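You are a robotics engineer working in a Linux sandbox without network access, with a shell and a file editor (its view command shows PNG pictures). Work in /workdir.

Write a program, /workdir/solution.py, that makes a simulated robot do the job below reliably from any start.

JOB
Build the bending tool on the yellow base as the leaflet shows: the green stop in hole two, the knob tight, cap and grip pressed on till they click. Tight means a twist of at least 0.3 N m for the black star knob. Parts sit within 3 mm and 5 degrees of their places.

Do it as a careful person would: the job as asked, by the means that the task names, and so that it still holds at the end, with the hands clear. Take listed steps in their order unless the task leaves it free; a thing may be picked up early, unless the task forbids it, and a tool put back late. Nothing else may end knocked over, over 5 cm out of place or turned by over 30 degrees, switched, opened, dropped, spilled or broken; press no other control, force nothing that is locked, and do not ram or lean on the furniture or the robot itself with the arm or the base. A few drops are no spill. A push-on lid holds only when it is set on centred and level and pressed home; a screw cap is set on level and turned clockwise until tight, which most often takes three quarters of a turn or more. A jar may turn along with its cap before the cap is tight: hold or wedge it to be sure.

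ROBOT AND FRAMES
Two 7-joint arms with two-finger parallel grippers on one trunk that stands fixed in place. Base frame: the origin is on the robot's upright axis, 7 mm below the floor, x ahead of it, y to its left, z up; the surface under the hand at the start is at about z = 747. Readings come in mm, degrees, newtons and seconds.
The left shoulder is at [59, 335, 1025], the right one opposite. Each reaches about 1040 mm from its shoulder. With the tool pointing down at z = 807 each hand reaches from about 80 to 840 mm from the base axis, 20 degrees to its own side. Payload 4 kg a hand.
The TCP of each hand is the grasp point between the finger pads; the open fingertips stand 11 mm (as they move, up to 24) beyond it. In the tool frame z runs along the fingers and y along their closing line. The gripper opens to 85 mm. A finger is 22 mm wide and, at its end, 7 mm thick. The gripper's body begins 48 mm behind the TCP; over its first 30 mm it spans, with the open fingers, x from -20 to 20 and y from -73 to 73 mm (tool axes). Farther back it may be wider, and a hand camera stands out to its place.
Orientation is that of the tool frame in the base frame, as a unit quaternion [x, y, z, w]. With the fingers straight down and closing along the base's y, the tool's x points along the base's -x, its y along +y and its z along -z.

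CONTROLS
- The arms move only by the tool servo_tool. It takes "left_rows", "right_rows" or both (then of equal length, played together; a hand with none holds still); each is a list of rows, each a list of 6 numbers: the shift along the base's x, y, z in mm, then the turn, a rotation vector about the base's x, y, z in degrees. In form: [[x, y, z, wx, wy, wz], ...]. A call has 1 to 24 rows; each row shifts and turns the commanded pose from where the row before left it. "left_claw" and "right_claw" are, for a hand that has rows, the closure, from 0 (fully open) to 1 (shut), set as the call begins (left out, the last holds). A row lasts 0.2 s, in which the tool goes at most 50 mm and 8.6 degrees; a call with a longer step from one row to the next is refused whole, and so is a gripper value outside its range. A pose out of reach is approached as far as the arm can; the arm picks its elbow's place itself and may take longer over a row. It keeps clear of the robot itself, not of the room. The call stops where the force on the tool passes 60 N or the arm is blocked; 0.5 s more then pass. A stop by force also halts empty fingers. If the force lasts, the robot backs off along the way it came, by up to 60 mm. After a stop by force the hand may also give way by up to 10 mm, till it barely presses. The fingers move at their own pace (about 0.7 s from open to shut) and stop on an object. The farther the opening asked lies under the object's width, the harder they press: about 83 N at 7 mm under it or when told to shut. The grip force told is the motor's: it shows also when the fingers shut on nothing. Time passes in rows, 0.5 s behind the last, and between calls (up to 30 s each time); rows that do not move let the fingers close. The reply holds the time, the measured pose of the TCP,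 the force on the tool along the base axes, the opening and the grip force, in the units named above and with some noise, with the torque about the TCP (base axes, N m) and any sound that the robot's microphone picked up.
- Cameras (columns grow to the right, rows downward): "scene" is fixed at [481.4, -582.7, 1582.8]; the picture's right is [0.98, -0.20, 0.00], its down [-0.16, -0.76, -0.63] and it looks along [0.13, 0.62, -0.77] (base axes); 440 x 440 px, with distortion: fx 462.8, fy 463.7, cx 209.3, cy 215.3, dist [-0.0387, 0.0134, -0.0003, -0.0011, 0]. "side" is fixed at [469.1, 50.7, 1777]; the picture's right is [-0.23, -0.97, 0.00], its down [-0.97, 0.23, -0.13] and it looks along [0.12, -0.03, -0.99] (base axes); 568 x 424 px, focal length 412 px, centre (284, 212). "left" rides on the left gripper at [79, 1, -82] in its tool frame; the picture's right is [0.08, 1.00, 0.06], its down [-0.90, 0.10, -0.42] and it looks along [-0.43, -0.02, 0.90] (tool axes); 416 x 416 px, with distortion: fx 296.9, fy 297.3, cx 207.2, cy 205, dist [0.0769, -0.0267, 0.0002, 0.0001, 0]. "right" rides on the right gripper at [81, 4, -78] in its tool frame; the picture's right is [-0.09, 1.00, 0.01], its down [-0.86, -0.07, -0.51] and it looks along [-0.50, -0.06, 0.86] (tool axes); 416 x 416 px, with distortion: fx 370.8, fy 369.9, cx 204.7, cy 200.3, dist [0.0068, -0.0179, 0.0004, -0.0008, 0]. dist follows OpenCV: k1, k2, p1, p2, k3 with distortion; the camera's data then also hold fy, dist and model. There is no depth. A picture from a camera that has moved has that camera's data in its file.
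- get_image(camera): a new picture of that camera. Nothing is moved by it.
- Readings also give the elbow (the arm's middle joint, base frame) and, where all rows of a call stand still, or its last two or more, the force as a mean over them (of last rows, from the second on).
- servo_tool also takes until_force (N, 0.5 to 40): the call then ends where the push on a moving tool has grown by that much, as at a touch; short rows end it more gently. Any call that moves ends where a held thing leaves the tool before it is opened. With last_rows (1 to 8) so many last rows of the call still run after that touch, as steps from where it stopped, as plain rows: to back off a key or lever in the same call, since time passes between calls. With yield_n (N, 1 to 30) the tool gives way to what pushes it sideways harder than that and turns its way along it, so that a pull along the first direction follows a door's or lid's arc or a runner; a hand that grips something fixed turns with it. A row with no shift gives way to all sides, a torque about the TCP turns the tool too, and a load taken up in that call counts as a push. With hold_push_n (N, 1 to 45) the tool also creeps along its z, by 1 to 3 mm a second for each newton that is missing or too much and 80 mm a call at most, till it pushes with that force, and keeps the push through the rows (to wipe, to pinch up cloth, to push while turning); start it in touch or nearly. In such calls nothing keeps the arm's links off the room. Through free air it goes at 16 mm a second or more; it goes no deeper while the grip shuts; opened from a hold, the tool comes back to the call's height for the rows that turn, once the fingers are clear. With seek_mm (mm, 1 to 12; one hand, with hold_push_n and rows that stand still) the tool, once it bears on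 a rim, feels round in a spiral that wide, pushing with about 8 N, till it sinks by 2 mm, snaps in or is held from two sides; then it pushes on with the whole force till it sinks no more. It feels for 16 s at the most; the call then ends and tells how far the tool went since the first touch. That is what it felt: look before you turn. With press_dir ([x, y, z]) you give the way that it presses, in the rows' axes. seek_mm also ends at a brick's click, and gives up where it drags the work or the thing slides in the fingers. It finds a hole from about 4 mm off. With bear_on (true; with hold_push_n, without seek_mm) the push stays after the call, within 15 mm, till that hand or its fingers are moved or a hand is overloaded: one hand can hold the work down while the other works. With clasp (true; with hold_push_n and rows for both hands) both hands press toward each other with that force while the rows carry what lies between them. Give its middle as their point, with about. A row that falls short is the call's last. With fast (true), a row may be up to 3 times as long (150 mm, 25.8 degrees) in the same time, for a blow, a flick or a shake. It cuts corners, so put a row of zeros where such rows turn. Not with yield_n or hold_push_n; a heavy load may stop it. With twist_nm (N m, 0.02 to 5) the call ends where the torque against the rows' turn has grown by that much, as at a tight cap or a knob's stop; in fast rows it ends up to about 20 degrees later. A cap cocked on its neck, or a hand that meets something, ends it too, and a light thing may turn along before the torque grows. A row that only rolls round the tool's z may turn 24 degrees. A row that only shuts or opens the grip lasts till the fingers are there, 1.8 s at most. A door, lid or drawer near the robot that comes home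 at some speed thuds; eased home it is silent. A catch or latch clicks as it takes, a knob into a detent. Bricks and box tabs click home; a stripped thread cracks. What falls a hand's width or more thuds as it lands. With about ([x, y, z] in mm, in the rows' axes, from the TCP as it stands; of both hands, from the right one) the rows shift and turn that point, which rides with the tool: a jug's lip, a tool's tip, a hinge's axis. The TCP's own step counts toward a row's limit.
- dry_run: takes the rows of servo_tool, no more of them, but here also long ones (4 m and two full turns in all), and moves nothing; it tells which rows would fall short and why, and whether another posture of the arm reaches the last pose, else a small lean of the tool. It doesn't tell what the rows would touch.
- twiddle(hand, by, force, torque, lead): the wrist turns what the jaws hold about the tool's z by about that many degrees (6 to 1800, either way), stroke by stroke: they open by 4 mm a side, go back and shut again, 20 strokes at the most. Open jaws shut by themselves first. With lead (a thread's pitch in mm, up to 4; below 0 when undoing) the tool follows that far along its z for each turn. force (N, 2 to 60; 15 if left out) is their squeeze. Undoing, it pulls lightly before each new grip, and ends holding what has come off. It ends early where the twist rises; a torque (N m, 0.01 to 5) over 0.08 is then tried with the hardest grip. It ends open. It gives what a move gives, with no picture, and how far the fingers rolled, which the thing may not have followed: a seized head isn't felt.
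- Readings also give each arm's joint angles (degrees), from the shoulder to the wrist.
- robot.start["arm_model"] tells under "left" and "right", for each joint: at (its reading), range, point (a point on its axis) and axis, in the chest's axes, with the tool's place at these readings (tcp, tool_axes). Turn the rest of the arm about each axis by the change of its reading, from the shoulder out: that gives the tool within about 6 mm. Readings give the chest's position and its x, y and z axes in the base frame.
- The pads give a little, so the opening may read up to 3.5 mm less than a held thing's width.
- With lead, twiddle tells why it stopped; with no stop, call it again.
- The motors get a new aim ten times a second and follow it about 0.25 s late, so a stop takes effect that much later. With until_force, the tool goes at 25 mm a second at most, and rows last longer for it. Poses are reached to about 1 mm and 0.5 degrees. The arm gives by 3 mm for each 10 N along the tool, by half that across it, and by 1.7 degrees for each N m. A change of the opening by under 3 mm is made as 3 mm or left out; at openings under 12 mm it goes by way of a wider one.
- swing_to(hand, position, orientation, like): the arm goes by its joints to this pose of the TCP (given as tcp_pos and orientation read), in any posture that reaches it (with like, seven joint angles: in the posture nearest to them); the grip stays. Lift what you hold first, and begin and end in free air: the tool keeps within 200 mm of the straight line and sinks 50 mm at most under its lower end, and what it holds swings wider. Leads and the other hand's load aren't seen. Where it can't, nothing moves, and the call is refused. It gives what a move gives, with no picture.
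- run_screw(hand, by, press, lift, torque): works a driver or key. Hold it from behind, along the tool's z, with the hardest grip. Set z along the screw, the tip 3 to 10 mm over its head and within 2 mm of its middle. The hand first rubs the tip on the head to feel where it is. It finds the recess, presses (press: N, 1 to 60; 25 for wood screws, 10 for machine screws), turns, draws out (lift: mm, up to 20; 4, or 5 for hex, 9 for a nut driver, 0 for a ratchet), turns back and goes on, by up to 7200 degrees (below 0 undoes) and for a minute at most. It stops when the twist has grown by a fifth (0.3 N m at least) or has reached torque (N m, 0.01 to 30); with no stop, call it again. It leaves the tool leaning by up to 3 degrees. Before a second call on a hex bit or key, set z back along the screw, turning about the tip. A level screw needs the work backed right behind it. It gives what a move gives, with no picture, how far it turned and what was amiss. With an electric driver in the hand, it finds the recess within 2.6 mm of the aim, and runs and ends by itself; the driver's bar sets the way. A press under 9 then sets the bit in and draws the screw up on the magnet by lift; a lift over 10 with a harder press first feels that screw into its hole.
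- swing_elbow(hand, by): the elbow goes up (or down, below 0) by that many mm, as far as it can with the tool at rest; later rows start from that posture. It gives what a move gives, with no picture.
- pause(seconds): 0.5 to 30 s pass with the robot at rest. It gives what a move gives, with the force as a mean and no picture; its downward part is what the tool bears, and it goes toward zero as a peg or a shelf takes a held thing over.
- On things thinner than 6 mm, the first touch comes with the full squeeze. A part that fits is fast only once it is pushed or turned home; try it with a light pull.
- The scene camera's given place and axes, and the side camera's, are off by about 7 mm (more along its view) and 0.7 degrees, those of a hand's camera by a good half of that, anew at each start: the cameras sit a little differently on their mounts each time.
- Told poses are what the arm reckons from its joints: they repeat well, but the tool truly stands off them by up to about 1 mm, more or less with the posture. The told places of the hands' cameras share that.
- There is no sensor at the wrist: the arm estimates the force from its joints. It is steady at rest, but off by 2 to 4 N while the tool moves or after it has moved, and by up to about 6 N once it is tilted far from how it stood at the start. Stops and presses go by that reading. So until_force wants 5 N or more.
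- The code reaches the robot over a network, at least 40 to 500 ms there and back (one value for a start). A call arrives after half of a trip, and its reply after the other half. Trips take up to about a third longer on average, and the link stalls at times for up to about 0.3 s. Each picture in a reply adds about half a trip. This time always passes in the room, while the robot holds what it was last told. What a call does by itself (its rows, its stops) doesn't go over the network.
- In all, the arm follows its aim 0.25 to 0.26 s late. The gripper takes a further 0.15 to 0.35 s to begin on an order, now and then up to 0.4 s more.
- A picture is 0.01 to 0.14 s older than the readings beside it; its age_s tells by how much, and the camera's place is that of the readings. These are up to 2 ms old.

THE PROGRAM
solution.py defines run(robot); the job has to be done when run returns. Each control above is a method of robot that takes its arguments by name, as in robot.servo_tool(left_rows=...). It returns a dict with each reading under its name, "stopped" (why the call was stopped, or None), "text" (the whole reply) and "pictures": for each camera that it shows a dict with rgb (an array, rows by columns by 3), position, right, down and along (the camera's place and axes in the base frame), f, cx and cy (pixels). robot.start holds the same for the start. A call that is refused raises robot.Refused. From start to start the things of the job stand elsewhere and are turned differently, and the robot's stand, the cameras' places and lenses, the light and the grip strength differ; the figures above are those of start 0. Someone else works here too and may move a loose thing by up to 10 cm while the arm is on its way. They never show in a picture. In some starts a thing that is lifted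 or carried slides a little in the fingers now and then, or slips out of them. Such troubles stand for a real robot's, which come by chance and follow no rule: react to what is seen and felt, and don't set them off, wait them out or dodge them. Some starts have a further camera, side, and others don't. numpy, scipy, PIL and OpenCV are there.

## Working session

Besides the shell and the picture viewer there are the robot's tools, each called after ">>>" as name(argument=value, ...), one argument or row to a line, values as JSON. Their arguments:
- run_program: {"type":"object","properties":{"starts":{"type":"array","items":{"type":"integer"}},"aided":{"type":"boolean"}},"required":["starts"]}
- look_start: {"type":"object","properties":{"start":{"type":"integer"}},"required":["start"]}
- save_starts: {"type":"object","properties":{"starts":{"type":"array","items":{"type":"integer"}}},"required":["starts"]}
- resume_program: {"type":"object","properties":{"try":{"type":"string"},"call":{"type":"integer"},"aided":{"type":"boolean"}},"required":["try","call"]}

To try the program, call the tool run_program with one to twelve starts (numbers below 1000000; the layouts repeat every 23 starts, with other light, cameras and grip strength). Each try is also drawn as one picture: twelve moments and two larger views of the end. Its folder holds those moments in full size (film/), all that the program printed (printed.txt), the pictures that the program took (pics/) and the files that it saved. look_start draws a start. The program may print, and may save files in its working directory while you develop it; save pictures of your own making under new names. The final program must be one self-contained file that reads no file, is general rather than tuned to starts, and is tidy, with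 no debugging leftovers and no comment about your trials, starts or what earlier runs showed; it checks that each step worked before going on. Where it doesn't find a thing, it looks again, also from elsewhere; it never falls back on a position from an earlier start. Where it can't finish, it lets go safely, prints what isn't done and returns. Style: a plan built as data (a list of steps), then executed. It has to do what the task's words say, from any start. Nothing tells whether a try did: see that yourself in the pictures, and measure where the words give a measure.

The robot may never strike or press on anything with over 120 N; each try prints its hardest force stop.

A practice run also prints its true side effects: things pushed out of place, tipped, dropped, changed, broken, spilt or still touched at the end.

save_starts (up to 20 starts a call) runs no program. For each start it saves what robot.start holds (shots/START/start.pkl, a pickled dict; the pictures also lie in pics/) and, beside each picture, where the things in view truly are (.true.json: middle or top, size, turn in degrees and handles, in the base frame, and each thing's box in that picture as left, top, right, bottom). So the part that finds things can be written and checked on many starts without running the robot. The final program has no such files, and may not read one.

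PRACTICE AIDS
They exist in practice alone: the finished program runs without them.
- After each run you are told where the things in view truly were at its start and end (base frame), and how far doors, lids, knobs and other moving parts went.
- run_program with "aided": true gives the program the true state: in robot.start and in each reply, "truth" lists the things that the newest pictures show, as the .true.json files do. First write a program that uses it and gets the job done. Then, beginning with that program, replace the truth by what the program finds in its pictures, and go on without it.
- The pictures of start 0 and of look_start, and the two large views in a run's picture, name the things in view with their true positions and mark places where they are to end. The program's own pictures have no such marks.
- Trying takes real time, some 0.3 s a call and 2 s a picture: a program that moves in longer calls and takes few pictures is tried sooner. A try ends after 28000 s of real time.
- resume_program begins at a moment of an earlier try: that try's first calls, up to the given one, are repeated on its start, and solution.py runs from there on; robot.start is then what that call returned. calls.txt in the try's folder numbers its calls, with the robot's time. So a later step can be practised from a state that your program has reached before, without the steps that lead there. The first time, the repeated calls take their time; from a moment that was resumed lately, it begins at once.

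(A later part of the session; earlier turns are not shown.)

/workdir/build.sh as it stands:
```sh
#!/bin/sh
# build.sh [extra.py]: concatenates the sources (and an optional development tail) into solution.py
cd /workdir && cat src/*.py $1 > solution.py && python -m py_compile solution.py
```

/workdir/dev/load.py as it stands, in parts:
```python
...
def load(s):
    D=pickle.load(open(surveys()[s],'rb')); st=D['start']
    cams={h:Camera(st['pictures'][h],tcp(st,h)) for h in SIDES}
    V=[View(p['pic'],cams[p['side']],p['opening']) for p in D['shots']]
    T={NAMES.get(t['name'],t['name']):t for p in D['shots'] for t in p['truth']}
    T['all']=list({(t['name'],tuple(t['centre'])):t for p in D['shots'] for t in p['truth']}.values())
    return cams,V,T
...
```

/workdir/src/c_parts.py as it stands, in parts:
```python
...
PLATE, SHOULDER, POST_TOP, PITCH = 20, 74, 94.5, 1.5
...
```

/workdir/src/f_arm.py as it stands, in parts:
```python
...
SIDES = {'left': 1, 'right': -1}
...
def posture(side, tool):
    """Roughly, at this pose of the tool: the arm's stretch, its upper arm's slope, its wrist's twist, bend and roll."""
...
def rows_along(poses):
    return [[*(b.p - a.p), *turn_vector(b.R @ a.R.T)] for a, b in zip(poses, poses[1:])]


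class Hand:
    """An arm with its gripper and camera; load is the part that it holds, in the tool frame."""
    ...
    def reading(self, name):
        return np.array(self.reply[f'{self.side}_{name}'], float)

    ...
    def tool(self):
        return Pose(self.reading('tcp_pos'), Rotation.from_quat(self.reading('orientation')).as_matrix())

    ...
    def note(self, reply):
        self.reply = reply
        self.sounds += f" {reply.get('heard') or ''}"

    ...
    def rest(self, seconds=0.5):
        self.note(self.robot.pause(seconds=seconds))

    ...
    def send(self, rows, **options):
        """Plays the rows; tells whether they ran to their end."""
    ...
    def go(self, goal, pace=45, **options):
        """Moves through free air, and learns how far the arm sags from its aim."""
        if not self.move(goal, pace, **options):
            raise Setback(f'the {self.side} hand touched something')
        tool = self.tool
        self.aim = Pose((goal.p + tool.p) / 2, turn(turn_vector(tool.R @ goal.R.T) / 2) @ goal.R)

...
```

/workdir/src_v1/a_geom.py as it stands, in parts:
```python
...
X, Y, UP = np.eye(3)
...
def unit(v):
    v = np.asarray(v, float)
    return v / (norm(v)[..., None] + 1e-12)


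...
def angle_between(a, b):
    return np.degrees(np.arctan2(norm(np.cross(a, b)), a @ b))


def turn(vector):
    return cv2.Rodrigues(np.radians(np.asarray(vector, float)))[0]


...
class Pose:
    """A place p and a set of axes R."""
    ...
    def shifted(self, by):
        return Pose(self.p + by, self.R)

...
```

```bash
cd /workdir && for s in 5 8 7; do echo "# $s"; awk '/fit lever/{p=1} /step 2/{p=0} p' runs/026_start$s/log.txt | grep -Ev 'parked|== step|track 45|sight' | sed -E 's/ +/ /g; s/\[ /[/g; s/ \]/]/g; s/^\[([0-9]+) [0-9]+s\]/\1/' | cut -c1-110 | head -24; done; grep '!! stopped' runs/026_start6/log.txt | cut -c1-330
```

```text
# 5
251 fit lever left cost 0.76 pick yaw -102 slant 5 [433. 50. 32. 39. -29.] place [647. 33. 768.] yaw 96 slant 
260 track 15 [-0.13 -0.14 0.] -0.01 0.70 err [-0.2 -0.2 -0.3] tilt 5
264 shut 0.46 37.70 37.90 93.2 [-0.01 0.11 0.] 0.65 err [-0.3 -0.1 -0.3] tilt 5
267 hold -0.12 -0.11 0.70 37.70 err [-0.2 0.8 -0.3] tilt 5
273 hold -0.08 -0.11 0.68 37.70 err [0.7 0.7 0.1] tilt 0
276 hold -0.06 -0.11 0.68 37.70 err [1. 0.5 -0.2] tilt 0
279 poke 0 28.82 [-0.12 -0.43 28.82] [1.3 -0.2 -3.4]
288 inspect lever [-0.38 1.21 31.57] 0.31 0.68 0.72 err [0.1 0.8 0.2] tilt 2
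288 SETBACK the lever does not sit on its seat 
299 locate die [575.66 -215.68 738.78] [0.34 0.28 -0.29] 0.67 [0.76] err [0.7 0.4 -0.8] tilt 0
308 locate knob [736.4 -90.52 737.93] [0.18 0.4 -0.97] 0.84 [0.79] err [0.4 0.5 -1.6] tilt 0
315 locate cap [688.34 -211.01 738.17] [0.47 -0.55 -0.73] 0.72 [0.82] err [0.3 1. -1.6] tilt 0
315 in place lever left cost 0.30 pick yaw -83 slant 8 [650. 34. 9. 64. -53.] place [647. 35. 800.] yaw -83 sl
323 track 15 [0.08 0.44 0.] -0.02 0.71 err [-0.1 0.3 0.2] tilt 2
327 shut 0.15 45.60 45.69 90.6 [-0.23 -0.22 0.] 0.68 err [-0. 0.1 0.2] tilt 2
329 drive 31.57 31.52 [2.1 -1.3 1.1]
338 inspect lever [0.06 0.82 31.61] 0.22 0.65 0.78 err [0.1 0.3 0.2] tilt 2
338 SETBACK the lever does not sit on its seat 
342 UNWIND left [-3.9 19.4 40.2 84.2 -12.7 80.9 14.5]
350 locate die [575.49 -215.75 738.83] [-0.17 -0.07 -0.23] 0.68 [0.77] err [0.5 0.3 -0.7] tilt 0
359 locate knob [736.2 -90.53 738.42] [-0.2 -0.01 -0.48] 0.83 [0.81] err [0.2 0.5 -1.1] tilt 0
366 locate cap [688.56 -211.04 738.11] [0.22 -0.03 -0.79] 0.72 [0.81] err [0.6 1. -1.6] tilt 0
366 in place lever left cost 0.34 pick yaw -83 slant 8 [647. 35. 10. 63. -53.] place [647. 34. 800.] yaw -83 s
374 track 15 [0.02 -0.07 0.] 0.01 0.75 err [-0.4 -0. 0.2] tilt 2
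# 8
194 fit lever right cost 1.01 pick yaw 78 slant 19 [693. 21. 4. 66. 74.] place [674. -122. 769.] yaw 85 slant 
199 SETBACK the lever is no longer where it was 
217 found lever [816.31 -23.62 742.82] 1.48 0.72 err [0.4 0.8 -0.3] tilt 1
224 locate cap [547.55 -237.69 741.82] [0.02 -0.54 -0.86] 0.67 [0.79] err [0.6 0.3 -1.7] tilt 0
234 locate lever [816.01 -23.69 743.23] [-0.31 -0.08 0.41] 0.67 [0.75] err [0.1 0.7 0.1] tilt 1
234 aside lever inf right cost 2.06 pick yaw -12 slant 12 [687. 24. 25. 64. -37.] place [554. -38. 744.] yaw -
242 track 15 [-0.24 0.22 0.] 0.12 0.68 err [-0. 1.1 0.1] tilt 1
246 shut 0.24 11.20 11.18 49.0 [0.45 0.48 0.] 0.73 err [0.2 1.6 0.1] tilt 1
249 hold 0.27 -0.00 0.68 11.20 err [0.4 -1.4 -0.8] tilt 2
266 locate lever [555.31 -39. 744.26] [0.27 -0.93 -2.34] 0.67 [0.79] err [0.6 0.1 -0.5] tilt 5
266 fit lever right cost 0.09 pick yaw 60 slant 5 [491. 46. 21. 36. 17.] place [674. -122. 769.] yaw 85 slant 
274 track 15 [0.3 0.22 0.] 0.06 0.68 err [0.8 0.5 -0.5] tilt 5
278 shut -0.51 34.00 33.99 48.8 [-0.33 -0.46 0.] 0.60 err [0.4 0. -0.5] tilt 5
281 hold -0.12 -0.14 0.73 34.00 err [0.6 0.5 0.8] tilt 5
286 hold -0.03 -0.14 0.72 34.00 err [-0.2 0.2 0.8] tilt 1
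289 hold -0.03 -0.14 0.72 34.00 err [-0.3 -0.1 0.] tilt 0
291 poke 0 25.28 [0.11 -0.49 25.28] [0.8 0.3 -4.8]
300 inspect lever [-0.72 0.49 27.56] 0.32 0.59 0.66 err [-0.1 0.8 0.2] tilt 3
300 SETBACK the lever does not sit on its seat 
311 locate cap [547.34 -237.56 742.17] [-0.21 0.14 -0.5] 0.66 [0.78] err [0.3 0.4 -1.3] tilt 0
311 in place lever right cost 0.44 pick yaw 85 slant 12 [642. 35. 3. 63. 68.] place [673. -121. 796.] yaw 85 s
319 track 15 [-0.17 -0.08 0.] -0.00 0.70 err [-0.2 0.1 0.2] tilt 3
323 shut -0.52 40.90 40.98 48.3 [-0.07 -0.2 0.] 0.60 err [0.3 -0.1 0.2] tilt 3
326 drive 27.56 9.44 [0.3 2.3 3.3]
# 7
229 fit lever right cost 0.17 pick yaw 60 slant 15 [642. 29. 18. 47. -2.] place [666. -72. 773.] yaw 87 slant 
237 track 15 [0.05 0.4 0.] -0.00 0.42 err [1.3 0.5 -0.3] tilt 5
241 shut -0.23 37.80 37.94 33.6 [-0.32 -0.94 0.] 0.55 err [-0.1 -0.4 -0.3] tilt 5
244 hold 0.02 -0.06 0.52 37.80 err [0.4 0.8 0.1] tilt 5
249 hold 0.01 -0.06 0.50 37.80 err [-0.6 0.4 0.4] tilt 0
252 hold 0.01 -0.06 0.50 37.80 err [-0.3 0.7 0.2] tilt 0
254 poke 0 30.60 [-0.14 -2.29 30.6] [-1. -2.8 -6.]
263 inspect lever [-0.17 1.01 41.28] 0.22 0.44 0.50 err [0.4 1.5 -0.1] tilt 13
263 SETBACK the lever does not sit on its seat 
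267 UNWIND right [-14.1 18.3 25.2 83.1 -7.9 80.7 9.5]
275 locate knob [756.47 -240.83 743.02] [0.24 -0.04 -0.49] 0.76 [0.74] err [-0.5 0.2 -0.5] tilt 0
282 locate cap [557.49 -216.09 742.55] [0.14 -1.28 -1.] 0.68 [0.79] err [0.5 -0.1 -1.2] tilt 0
282 fit lever right cost 0.17 pick yaw 87 slant 9 [629. 37. 7. 63. 69.] place [666. -72. 773.] yaw 87 slant 0 
290 track 15 [0.69 0.36 0.] -0.33 0.47 err [0.9 2. -0.1] tilt 13
294 shut -0.62 37.80 37.94 34.2 [-0. 0.23 0.] 0.45 err [1.3 2.2 -0.1] tilt 13
297 hold -0.98 -0.07 0.43 37.80 err [1.4 1.2 0.6] tilt 12
300 hold 0.26 -0.07 0.40 37.80 err [1.5 1.7 0.7] tilt 4
303 hold 0.56 -0.07 0.42 37.80 err [2. 1.6 0.5] tilt 4
305 poke 0 31.54 [0.89 -0.04 31.54] [3.2 -0.1 -4.9]
314 inspect lever [-0.19 0.46 41.89] 0.12 0.49 0.67 err [0.7 -0.2 0.1] tilt 6
314 SETBACK the lever does not sit on its seat 
325 locate knob [756.52 -240.82 743.24] [0.04 0.01 -0.28] 0.75 [0.7] err [-0.5 0.2 -0.3] tilt 0
332 locate cap [557.37 -216.17 742.62] [-0.12 -0.08 -0.93] 0.68 [0.79] err [0.4 -0.2 -1.1] tilt 0
332 fit lever right cost 0.11 pick yaw 87 slant 6 [628. 38. 10. 63. 67.] place [666. -72. 773.] yaw 87 slant 0
[206 395s] !! stopped stopped in row 10 (right hand): the arm was blocked; the commanded pose is now the measured one [779.9, -101.8, 797.6] [-0.2, 1.1, -7.0] [0.05, -0.14, 0.03] [13.3, 62.9, -20.0, 55.5, 36.4, 47.2, -36.5]
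[207 401s] !! stopped stopped in row 24 (right hand): the arm was blocked; the commanded pose is now the measured one [779.6, -101.8, 798.9] [1.0, 1.1, -6.8] [-0.07, -0.08, 0.17] [13.5, 63.0, -19.6, 54.8, 35.5, 48.0, -35.4]
[209 406s] !! stopped stopped in row 10 (right hand): the arm was blocked; the commanded pose is now the measured one [770.5, -104.4, 805.2] [1.7, -0.2, -5.1] [-0.02, 0.1, 0.18] [14.6, 63.0, -19.2, 52.2, 34.1, 53.4, -33.4]
[210 412s] !! stopped stopped in row 24 (right hand): the arm was blocked; the commanded pose is now the measured one [769.9, -104.5, 807.1] [0.8, -0.8, -6.0] [0.25, 0.0, 0.12] [15.2, 62.8, -18.2, 52.2, 33.8, 53.6, -33.4]
```

```bash
cd /workdir && ./lg 026_start6 190 262 'track|parked' | cut -c1-150; grep -h '!! stopped.*blocked' runs/0[12]*/log.txt | wc -l; grep -l 'blocked' runs/0[12]*/log.txt runs/0[01]*/printed.txt; ls runs/026_start6/film; ls runs/025_start6/film
```

```text
193 locate lever [780.45 64.13 739.55] [-0.72 0.43 -0.02] 0.63 [0.74] err [-1.3 1.3 -0.7] tilt 1
193 aside lever inf right cost 2.23 pick yaw 4 slant 24 [648. 28. 34. 42. -37.] place [446. -139. 741.] yaw 58 slant 24 [490. 43. 17. 29. 75.]
205 shut -0.07 11.00 11.36 53.4 [-0.21 -0.19 0.] 0.65 err [-2.2 1.7 -0.7] tilt 1
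206 !! stopped stopped in row 10 (right hand): the arm was blocked [779.9, -101.8, 797.6] [-0.2, 1.1, -7.0] [0.05, -0.14, 0.03] [13.3, 62.9, -20.0, 55
207 !! stopped stopped in row 24 (right hand): the arm was blocked [779.6, -101.8, 798.9] [1.0, 1.1, -6.8] [-0.07, -0.08, 0.17] [13.5, 63.0, -19.6, 54
207 SETBACK the right hand was stopped (stopped in row 24 (right hand): the arm was blocked) 
209 !! stopped stopped in row 10 (right hand): the arm was blocked [770.5, -104.4, 805.2] [1.7, -0.2, -5.1] [-0.02, 0.1, 0.18] [14.6, 63.0, -19.2, 52.
210 !! stopped stopped in row 24 (right hand): the arm was blocked [769.9, -104.5, 807.1] [0.8, -0.8, -6.0] [0.25, 0.0, 0.12] [15.2, 62.8, -18.2, 52.2
210 SETBACK the right hand was stopped (stopped in row 24 (right hand): the arm was blocked) 
214 == step 1 lever
221 locate die [510.13 70.14 739.33] [-1.01 0.54 -0.27] 0.70 [0.73] err [-0.9 0.1 -0.3] tilt 0
228 locate knob [668.34 -196.16 739.11] [-0.2 0.03 -0.54] 0.75 [0.72] err [-0.7 0.8 -0.5] tilt 0
235 locate stop [588.7 -97.85 739.05] [-0.33 -0.03 -0.54] 0.55 [0.73] err [-1.3 1.2 -0.8] tilt 0
246 locate lever [760.19 55.73 739.39] [-2.79 0.65 1.61] 0.67 [0.75] err [-0.5 1.2 -0.8] tilt 1
246 aside lever inf right cost 2.19 pick yaw 7 slant 24 [631. 31. 35. 39. -36.] place [446. -139. 741.] yaw 58 slant 24 [490. 43. 17. 29. 75.]
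258 shut 0.07 11.00 11.36 53.8 [0.32 -0.34 -0.] 0.64 err [-1.1 1.4 -0.8] tilt 1
261 hold 0.42 0.01 0.53 11.80 err [-1.6 -0.7 -1.7] tilt 2
25
runs/019_start5/log.txt
runs/023_start1/log.txt
runs/023_start5/log.txt
runs/023_start9/log.txt
runs/024_start10/log.txt
runs/025_start6/log.txt
runs/026_start6/log.txt
runs/018_start1/printed.txt
runs/019_start5/printed.txt
00_0s.png
01_50s.png
02_100s.png
03_178s.png
04_288s.png
05_451s.png
06_691s.png
07_851s.png
08_1053s.png
09_1297s.png
10_1601s.png
11_1917s.png
00_0s.png
01_26s.png
02_44s.png
03_69s.png
04_92s.png
05_109s.png
06_137s.png
07_179s.png
08_224s.png
09_287s.png
10_340s.png
11_399s.png
```

```bash
cd /workdir && for r in 023_start1 023_start5 023_start9 024_start10; do echo "# $r"; grep -E -B3 'blocked' runs/$r/log.txt | grep -E 'blocked|fit|aside|shut' | sed -E 's/ +/ /g; s/; the commanded pose is now the measured one//' | cut -c1-120 | head -5; done; python - <<'E'
import pickle,numpy as np
s=pickle.load(open('/workdir/shots/6/start.pkl','rb'))
m=s['arm_model']['right']; print(m)
E
```

```text
# 023_start1
[628 1187s] shut -0.42 37.20 36.66 97.8 [ 0.16 -0.22 0. ] 0.64
[629 1193s] !! stopped stopped in row 22 (left hand): the arm was blocked
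[630 1199s] !! stopped stopped in row 24 (left hand): the arm was blocked
[630 1199s] SETBACK the left hand was stopped (stopped in row 24 (left hand): the arm was blocked)
[632 1204s] !! stopped stopped in row 7 (left hand): the arm was blocked
# 023_start5
[595 1205s] shut -0.67 40.50 38.40 89.6 [ 0.07 -0.26 0. ] 0.63
[596 1211s] !! stopped stopped in row 22 (left hand): the arm was blocked
[597 1218s] !! stopped stopped in row 24 (left hand): the arm was blocked
[597 1218s] SETBACK the left hand was stopped (stopped in row 24 (left hand): the arm was blocked)
[599 1222s] !! stopped stopped in row 7 (left hand): the arm was blocked
# 023_start9
[439 784s] shut -0.14 37.20 36.75 95.6 [-0.13 -0.04 0. ] 0.55
[440 789s] !! stopped stopped in row 21 (left hand): the arm was blocked
[442 800s] !! stopped stopped in row 24 (left hand): the arm was blocked
[442 800s] SETBACK the left hand was stopped (stopped in row 24 (left hand): the arm was blocked)
[444 804s] !! stopped stopped in row 7 (left hand): the arm was blocked
# 024_start10
[166 294s] shut 0.08 34.80 35.33 59.4 [0.3 0.38 0. ] 0.53 err [-0.4 0.5 -0.5] tilt 5
[167 298s] !! stopped stopped in row 10 (left hand): the arm was blocked
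[172 308s] !! stopped stopped in row 4 (left hand): the arm was blocked
[173 311s] !! stopped stopped in row 7 (left hand): the arm was blocked
{'at': [-27.3, 18.77, -64.87, 87.82, 17.09, 84.24, 141.98], 'range': [[-175.0, 175.0], [-126.0, 126.0], [-175.0, 175.0], [2.0, 145.0], [-175.0, 175.0], [-117.0, 117.0], [-175.0, 175.0]], 'point': [[60.0, -330.0, -128.4], [57.5, -334.8, 0.0], [114.8, -371.5, 199.2], [171.3, -397.6, 400.2], [330.9, -264.7, 381.1], [413.7, -199.5, 370.5], [413.7, -199.6, 203.0]], 'axis': [[0.0, 0.0, 1.0], [0.4586, 0.8886, 0.0], [-0.286, 0.1476, -0.9468], [-0.567, 0.7705, 0.2914], [-0.7828, -0.6141, 0.1005], [-0.6173, 0.7867, -0.001], [-0.0004, 0.0009, 1.0]], 'slides': [False, False, False, False, False, False, False], 'tcp': [413.7, -199.7, 61.0], 'tool_axes': [[-1.0, -0.0017, -0.0004], [-0.0017, 1.0, -0.0009], [0.0004, -0.0009, -1.0]]}
```

View /workdir/runs/025_start6/film/11_399s.png

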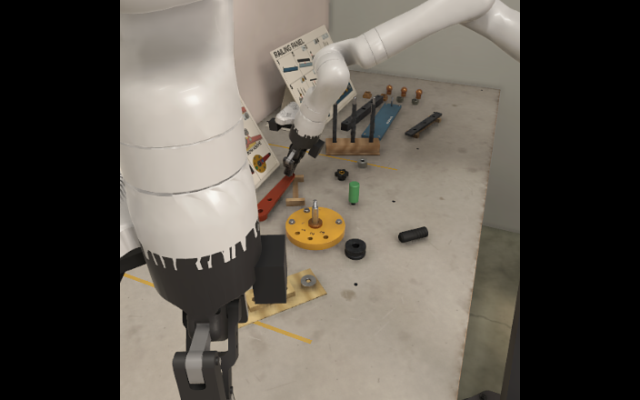

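```bash
cd /workdir && cat > dev/x_block.py <<'E'


np.set_printoptions(precision=1, suppress=True, linewidth=220)
def log(*a): pass
def run(robot):
    h=Hand(robot,'right')
    def p(t): print(t,h.tool.p,h.reading('ft_force'),h.reading('joint angles'),(h.reply['stopped'] or '')[:50])
    h.rest(2); p('rest')
    for i in range(4):
        h.send([[0,0,2,0,0,0]]*4); h.rest(1); p('up')
    print(h.reply['text'][:600])
    h.note(robot.swing_elbow(hand='right',by=-60)); p('elbow')
    for i in range(3):
        h.send([[0,0,4,0,0,0]]*5); h.rest(1); p('up')
    for i in range(4):
        h.send([[5,0,0,0,0,0]]*3+[[0,0,5,0,0,0]]*4); h.rest(1); p('out')
E
./build.sh dev/x_block.py
```

```text
(no output)
```

>>> resume_program(
  try="026_start6",
  call=205,
  aided=true,
)

```text
start 6: the program ran to its end; ended at 440 s after 24 calls; force stops 0; side effects: bn lever is still touched; picture: runs/027_start6/film.png
truly, at the start (base frame, mm): bar stop middle [590.0, -99.0, 772.0], turned -142.0 degrees; thrust ring middle [679.0, 322.0, 746.0], turned -75.0 degrees; bending lever middle [787.0, -15.0, 771.0], turned -86.0 degrees; forming die middle [511.0, 70.0, 751.0], turned 150.0 degrees; thick washer middle [558.0, 202.0, 750.0], turned 134.0 degrees; roller pin middle [621.0, 233.0, 765.0], turned 29.0 degrees; steel roller middle [645.0, -291.0, 749.0], turned -66.0 degrees; black star knob middle [674.0, -129.0, 751.0], turned -162.0 degrees; pin cap middle [799.0, 330.0, 746.0], turned 80.0 degrees; lever grip middle [411.0, -36.0, 752.0], turned 47.0 degrees; plain baluster middle [661.0, -397.0, 831.0], turned -62.0 degrees; pin holder middle [607.0, 269.0, 748.0], turned -36.0 degrees; twisted baluster middle [712.0, -370.0, 831.0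], turned -62.0 degrees
truly, at the end (base frame, mm): bar stop middle [590.0, -99.0, 772.0], turned -142.0 degrees; thrust ring middle [627.0, 41.0, 762.0], turned -166.0 degrees; bending lever middle [800.0, -19.0, 773.0], turned -89.0 degrees; forming die middle [511.0, 70.0, 751.0], turned 150.0 degrees; thick washer middle [558.0, 202.0, 750.0], turned 134.0 degrees; roller pin middle [621.0, 233.0, 765.0], turned 29.0 degrees; steel roller middle [645.0, -291.0, 749.0], turned -66.0 degrees; black star knob middle [669.0, -197.0, 751.0], turned -90.0 degrees; pin cap middle [799.0, 330.0, 746.0], turned 80.0 degrees; lever grip middle [411.0, -36.0, 752.0], turned 47.0 degrees; lever rest middle [757.0, -78.0, 748.0], turned -59.0 degrees; bending tool leaflet middle [943.0, 39.0, 872.0], turned -85.0 degrees; plain baluster middle [764.0, -343.0, 831.0], turned -62.0 degrees; twisted baluster middle [712.0, -370.0, 831.0], turned -62.0 degrees; bar stand middle [712.0, -370.0, 755.0], turned -62.0 degrees; plain baluster middle [661.0, -397.0, 831.0], turned -62.0 degrees
rest [ 787.3 -100.2  791.1] [-0.9 -0.9  1.8] [ 13.   62.7 -18.6  57.9  36.3  41.8 -37.5] 
up [ 787.7 -100.2  795.6] [-1.1  0.6 -8. ] [ 13.   62.8 -19.8  57.1  38.   43.7 -38. ] 
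up [ 786.3 -100.5  798. ] [ 1.6 -0.2 -9.6] [ 13.3  62.7 -19.6  56.6  37.9  44.7 -37.9] 
up [ 784.1 -100.9  798.5] [ 1.3 -1.5 -8.9] [ 13.3  62.6 -19.8  56.4  37.6  45.5 -37.5] 
up [ 782.4 -101.3  798.8] [ 1.3 -0.2 -9.1] [ 13.2  62.7 -20.1  56.   37.3  46.4 -37. ] 
t: 408.4
left_tcp_pos: [430.2, 559.6, 1060.5]
left_orientation: [0.966, 0.26, -0.001, -0.001]
left_ft_force: [-0.7, -0.5, -0.5]
left_mean force: [-0.74, -0.58, -0.34]
left_torque: [-0.05, -0.18, -0.04]
left_gripper_width: 84.7
left_grip_force: 0.2
left_joint angles: [-42.0, 18.3, -14.3, 82.4, 4.6, 80.0, -2.4]
left_elbow: [153.0, 422.0, 1425.1]
right_tcp_pos: [782.4, -101.3, 798.8]
right_orientation: [0.98, 0.041, 0.196, 0.016]
right_ft_force: [1.3, -0.2, -9.1]
right_mean force: [1.28, -0.23, -9.09]
right_torque: [-0.7, 0.11, 0.06]
right_gripper_width: 11.0
right_grip_force: 53.5
right_joint an
elbow [ 787.  -100.7  821. ] [  0.3   0.  -11.6] [  2.4  70.1 -56.1  55.2  74.2  61.7 -49.8] 
up [ 782.9 -100.6  825.3] [  1.2  -0.8 -11. ] [  1.2  69.8 -57.2  55.6  72.4  61.6 -48.8] 
up [ 779.  -101.5  830.3] [  0.7  -0.7 -10.1] [  1.5  69.  -56.5  55.1  70.3  62.4 -47.6] 
up [ 778.1 -100.8  844.2] [  0.6  -0.8 -11.4] [  1.7  68.2 -57.1  53.5  68.7  64.3 -45.8] 
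out [ 773.8 -103.5  792.2] [-1.2 -0.7 -9. ] [  2.5  73.8 -57.5  48.2  66.5  66.1 -41.7] 
out [ 783.  -103.8  792.7] [-0.1 -1.5 -8.1] [  4.3  75.4 -57.7  41.5  64.7  69.3 -37.2] 
out [ 792.6 -104.2  793.3] [ 0.5 -0.4 -6.6] [  6.6  77.2 -57.4  33.8  62.6  72.5 -32.2] 
out [ 801.  -104.9  792.9] [-0.4  0.9 -5.5] [  9.3  79.4 -57.5  24.7  61.   76.3 -26.9]
```

```bash
cd /workdir
cat > dev/x_block.py <<'E'


np.set_printoptions(precision=1, suppress=True, linewidth=220)
def log(*a): pass
def run(robot):
    side=min(SIDES,key=lambda s:robot.start[s+'_gripper_width'])
    h=Hand(robot,side); S=np.array([59,335*SIDES[side],0.])
    out=unit((h.tool.p-S)*[1,1,0]); R0=h.tool.R
    h.go(Pose(h.tool.p+[0,0,40]-20*out,R0),4)
    h.go(Pose(S+700*out+930*UP,R0),5)
    T=0
    for _ in range(12): h.rest(); T=T+h.reading('torque')/12
    print(side,'torque',np.round(T,2).tolist(),h.reading('ft_force'))
    for dl in (0,-20):
        R=turn(np.cross(out,UP)*dl)@R0
        r=700+4*dl
        h.go(Pose(S+r*out+930*UP,R),8)
        while posture(side,h.aim)[0]<722:
            r+=6; goal=Pose(S+r*out+930*UP,R)
            ok=h.send(rows_along([h.aim,goal.shifted(-8*UP),goal.shifted(-8*UP),goal.shifted(-4*UP),goal,goal]))
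            if not ok or goal.p[2]-h.tool.p[2]>5: break
            h.aim=goal
        print(r,np.round(posture(side,h.tool)),'slant',round(angle_between(h.tool.axis,-UP)),h.tool.p,h.reading('joint angles'))
        h.aim=h.tool; h.send([[*(-15*out),0,0,0]]*4); h.aim=h.tool
E
./build.sh dev/x_block.py; for s in 4 5 6 7 8; do grep -A6 'aside lever' runs/026_start$s/log.txt | grep hold | cut -c1-30; done
```

```text
[202 411s]    hold -1.28 0.01 
[208 430s]    hold -0.51 -0.04
[261 515s]    hold 0.42 0.01 0
[211 376s]    hold -1.06 0.01 
[249 532s]    hold 0.27 -0.00 
```

>>> resume_program(
  try="026_start6",
  call=261,
  aided=true,
)

```text
start 6: the program ran to its end; ended at 573 s after 31 calls; force stops 0; side effects: bn lever is still touched; picture: runs/028_start6/film.png
truly, at the start (base frame, mm): bar stop middle [590.0, -99.0, 772.0], turned -142.0 degrees; thrust ring middle [679.0, 322.0, 746.0], turned -75.0 degrees; bending lever middle [787.0, -15.0, 771.0], turned -86.0 degrees; forming die middle [511.0, 70.0, 751.0], turned 150.0 degrees; thick washer middle [558.0, 202.0, 750.0], turned 134.0 degrees; roller pin middle [621.0, 233.0, 765.0], turned 29.0 degrees; steel roller middle [645.0, -291.0, 749.0], turned -66.0 degrees; black star knob middle [674.0, -129.0, 751.0], turned -162.0 degrees; pin cap middle [799.0, 330.0, 746.0], turned 80.0 degrees; lever grip middle [411.0, -36.0, 752.0], turned 47.0 degrees; plain baluster middle [661.0, -397.0, 831.0], turned -62.0 degrees; pin holder middle [607.0, 269.0, 748.0], turned -36.0 degrees; twisted baluster middle [712.0, -370.0, 831.0], turned -62.0 degrees
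truly, at the end (base frame, mm): bar stop middle [590.0, -99.0, 772.0], turned -142.0 degrees; thrust ring middle [627.0, 41.0, 762.0], turned -166.0 degrees; bending lever middle [606.0, -81.0, 892.0], turned -96.0 degrees; forming die middle [511.0, 70.0, 751.0], turned 150.0 degrees; thick washer middle [558.0, 202.0, 750.0], turned 134.0 degrees; roller pin middle [621.0, 233.0, 765.0], turned 29.0 degrees; steel roller middle [645.0, -291.0, 749.0], turned -66.0 degrees; black star knob middle [669.0, -197.0, 751.0], turned -90.0 degrees; pin cap middle [799.0, 330.0, 746.0], turned 80.0 degrees; lever grip middle [411.0, -36.0, 752.0], turned 47.0 degrees; lever rest middle [752.0, -77.0, 748.0], turned -59.0 degrees; twisted baluster middle [712.0, -370.0, 831.0], turned -62.0 degrees; plain baluster middle [661.0, -397.0, 831.0], turned -62.0 degrees; plain baluster middle [764.0, -343.0, 831.0], turned -62.0 degrees; bar stand middle [712.0, -370.0, 755.0], turned -62.0 degrees; bending tool leaflet middle [943.0, 39.0, 872.0], turned -85.0 degrees
right torque [-1.1, 0.15, -0.08] [  0.9  -0.1 -10.6]
772 [676.  32.  25.  58. -24.] slant 21 [ 786.6 -101.3  882.1] [  6.2  63.1 -43.4  46.7  50.8  64.  -33.4]
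626 [640.  44.  22.  73. -23.] slant 7 [ 655.2 -145.1  924.9] [  1.8  52.9 -45.8  59.2  42.5  79.  -33.5]
```

>>> resume_program(
  try="026_start5",
  call=208,
  aided=true,
)

```text
start 5: the program ran to its end; ended at 545 s after 55 calls; force stops 0; side effects: bn lever is still touched; picture: runs/029_start5/film.png
truly, at the start (base frame, mm): bar stop middle [696.0, 325.0, 775.0], turned 94.0 degrees; thrust ring middle [625.0, 279.0, 752.0], turned -127.0 degrees; bending lever middle [831.0, -26.0, 776.0], turned -81.0 degrees; forming die middle [646.0, -104.0, 752.0], turned 116.0 degrees; thick washer middle [445.0, 248.0, 751.0], turned 110.0 degrees; roller pin middle [492.0, 19.0, 764.0], turned -28.0 degrees; steel roller middle [720.0, 173.0, 750.0], turned -117.0 degrees; black star knob middle [736.0, -91.0, 752.0], turned -80.0 degrees; pin cap middle [688.0, -212.0, 747.0], turned -148.0 degrees; lever grip middle [465.0, -149.0, 753.0], turned 63.0 degrees; pin holder middle [535.0, 264.0, 748.0], turned -80.0 degrees; plain baluster middle [719.0, -365.0, 830.0], turned -101.0 degrees
truly, at the end (base frame, mm): bar stop middle [696.0, 325.0, 775.0], turned 94.0 degrees; thrust ring middle [647.0, 33.0, 764.0], turned -174.0 degrees; bending lever middle [674.0, -70.0, 907.0], turned -81.0 degrees; forming die middle [575.0, -216.0, 752.0], turned 59.0 degrees; thick washer middle [445.0, 248.0, 751.0], turned 110.0 degrees; roller pin middle [492.0, 19.0, 764.0], turned -28.0 degrees; steel roller middle [720.0, 173.0, 750.0], turned -117.0 degrees; black star knob middle [736.0, -91.0, 752.0], turned -80.0 degrees; pin cap middle [688.0, -212.0, 747.0], turned -148.0 degrees; lever grip middle [465.0, -149.0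, 753.0], turned 63.0 degrees; plain baluster middle [719.0, -365.0, 830.0], turned -101.0 degrees; twisted baluster middle [775.0, -377.0, 830.0], turned -101.0 degrees; lever rest middle [805.0, 19.0, 749.0], turned -74.0 degrees; plain baluster middle [832.0, -388.0, 830.0], turned -101.0 degrees; bar stand middle [775.0, -377.0, 754.0], turned -101.0 degrees; bending tool leaflet middle [967.0, -2.0, 872.0], turned -84.0 degrees
right torque [-0.39, -0.29, -0.09] [-0.9  0.2 -6.7]
826 [727.  23.  18.  72. -10.] slant 24 [ 856.6 -117.1  937.3] [ 11.4  68.4 -33.5  18.3  35.8  72.4 -12.7]
716 [725.  25.  17.  92.  -9.] slant 5 [ 749.9 -147.7  927.7] [ 10.9  66.1 -32.5  20.5  32.2  92.4 -12. ]
```

>>> resume_program(
  try="026_start4",
  call=202,
  aided=true,
)

```text
start 4: the program ran to its end; ended at 500 s after 49 calls; force stops 0; side effects: bn lever is still touched; picture: runs/030_start4/film.png
truly, at the start (base frame, mm): bar stop middle [695.0, 55.0, 772.0], turned -77.0 degrees; thrust ring middle [697.0, 426.0, 746.0], turned 64.0 degrees; bending lever middle [803.0, 174.0, 772.0], turned -80.0 degrees; forming die middle [532.0, -113.0, 751.0], turned 87.0 degrees; thick washer middle [541.0, 383.0, 750.0], turned 109.0 degrees; roller pin middle [596.0, 501.0, 762.0], turned 180.0 degrees; steel roller middle [496.0, 120.0, 749.0], turned 4.0 degrees; black star knob middle [510.0, 286.0, 751.0], turned -35.0 degrees; pin cap middle [645.0, -146.0, 746.0], turned 131.0 degrees; lever grip middle [556.0, 80.0, 752.0], turned 109.0 degrees; pin holder middle [624.0, 390.0, 747.0], turned -85.0 degrees; plain baluster middle [621.0, -289.0, 830.0], turned -73.0 degrees; twisted baluster middle [676.0, -271.0, 830.0], turned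 -73.0 degrees; plain baluster middle [732.0, -254.0, 830.0], turned -73.0 degrees; bar stand middle [676.0, -271.0, 754.0], turned -73.0 degrees
truly, at the end (base frame, mm): bar stop middle [695.0, 55.0, 772.0], turned -77.0 degrees; thrust ring middle [634.0, 174.0, 762.0], turned -24.0 degrees; bending lever middle [645.0, 224.0, 921.0], turned -80.0 degrees; forming die middle [532.0, -113.0, 751.0], turned 87.0 degrees; thick washer middle [541.0, 383.0, 750.0], turned 109.0 degrees; roller pin middle [596.0, 501.0, 762.0], turned 180.0 degrees; steel roller middle [496.0, 120.0, 749.0], turned 4.0 degrees; pin cap middle [645.0, -146.0, 746.0], turned 131.0 degrees; lever grip middle [528.0, 7.0, 752.0], turned -126.0 degrees; lever rest middle [792.0, 143.0, 748.0], turned -87.0 degrees; bending tool leaflet middle [944.0, 170.0, 872.0], turned -81.0 degrees; pin holder middle [624.0, 390.0, 747.0], turned -85.0 degrees; head rail middle [664.0, -556.0, 757.0], turned -82.0 degrees; rail rest middle [664.0, -556.0, 746.0], turned -82.0 degrees; plain baluster middle [621.0, -289.0, 830.0], turned -73.0 degrees; plain baluster middle [732.0, -254.0, 830.0], turned -73.0 degrees
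left torque [-0.45, 0.08, -0.27] [-1.7  0.9 -2.6]
808 [725.  23.  29.  75.  37.] slant 24 [826.5  84.  929.6] [ 21.7  65.7  -4.5  21.7  17.4  72.8 -34.9]
698 [724.  26.  25.  95.  33.] slant 11 [722.1 118.4 929.8] [ 21.4  63.6  -5.9  22.8  16.2  93.4 -30.8]
```

>>> resume_program(
  try="026_start7",
  call=211,
  aided=true,
)

```text
start 7: the program ran to its end; ended at 444 s after 39 calls; force stops 0; side effects: bn lever is still touched; picture: runs/031_start7/film.png
truly, at the start (base frame, mm): bar stop middle [487.0, 86.0, 779.0], turned -52.0 degrees; thrust ring middle [764.0, 149.0, 756.0], turned 72.0 degrees; bending lever middle [816.0, -120.0, 780.0], turned -93.0 degrees; forming die middle [508.0, -353.0, 756.0], turned -6.0 degrees; thick washer middle [604.0, 236.0, 755.0], turned 57.0 degrees; roller pin middle [532.0, -82.0, 768.0], turned 31.0 degrees; steel roller middle [514.0, -155.0, 754.0], turned 160.0 degrees; black star knob middle [757.0, -241.0, 756.0], turned 10.0 degrees; pin cap middle [625.0, -223.0, 751.0], turned 70.0 degrees; lever grip middle [810.0, 56.0, 757.0], turned -129.0 degrees; twisted baluster middle [623.0, -515.0, 835.0], turned -53.0 degrees; plain baluster middle [670.0, -481.0, 835.0], turned -53.0 degrees; plain baluster middle [577.0, -550.0, 835.0], turned -53.0 degrees; bar stand middle [623.0, -515.0, 759.0], turned -53.0 degrees
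truly, at the end (base frame, mm): bar stop middle [487.0, 86.0, 779.0], turned -52.0 degrees; thrust ring middle [666.0, -72.0, 768.0], turned 57.0 degrees; bending lever middle [651.0, -165.0, 877.0], turned -115.0 degrees; forming die middle [508.0, -353.0, 756.0], turned -6.0 degrees; thick washer middle [604.0, 236.0, 755.0], turned 57.0 degrees; roller pin middle [532.0, -82.0, 768.0], turned 31.0 degrees; steel roller middle [514.0, -155.0, 754.0], turned 160.0 degrees; black star knob middle [757.0, -241.0, 756.0], turned 10.0 degrees; pin cap middle [557.0, -216.0, 751.0], turned -33.0 degrees; lever grip middle [810.0, 56.0, 757.0], turned -129.0 degrees; plain baluster middle [670.0, -481.0, 835.0], turned -53.0 degrees; twisted baluster middle [623.0, -515.0, 835.0], turned -53.0 degrees; lever rest middle [813.0, -129.0, 753.0], turned -100.0 degrees; bar stand middle [623.0, -515.0, 759.0], turned -53.0 degrees; plain baluster middle [577.0, -550.0, 835.0], turned -53.0 degrees; bending tool leaflet middle [977.0, -120.0, 876.0], turned -93.0 degrees
right torque [-0.71, 0.13, -0.11] [ 1.2  0.7 -8.8]
820 [723.  23.  23.  71. -19.] slant 23 [ 867.5 -207.3  922.9] [ 12.7  65.8  10.6  22.5  -3.9  69.5 -13.1]
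626 [642.  43.  21.  74. -25.] slant 6 [ 675.9 -238.7  921. ] [16.8 46.4 12.7 60.  -3.9 71.2 -9.9]
```

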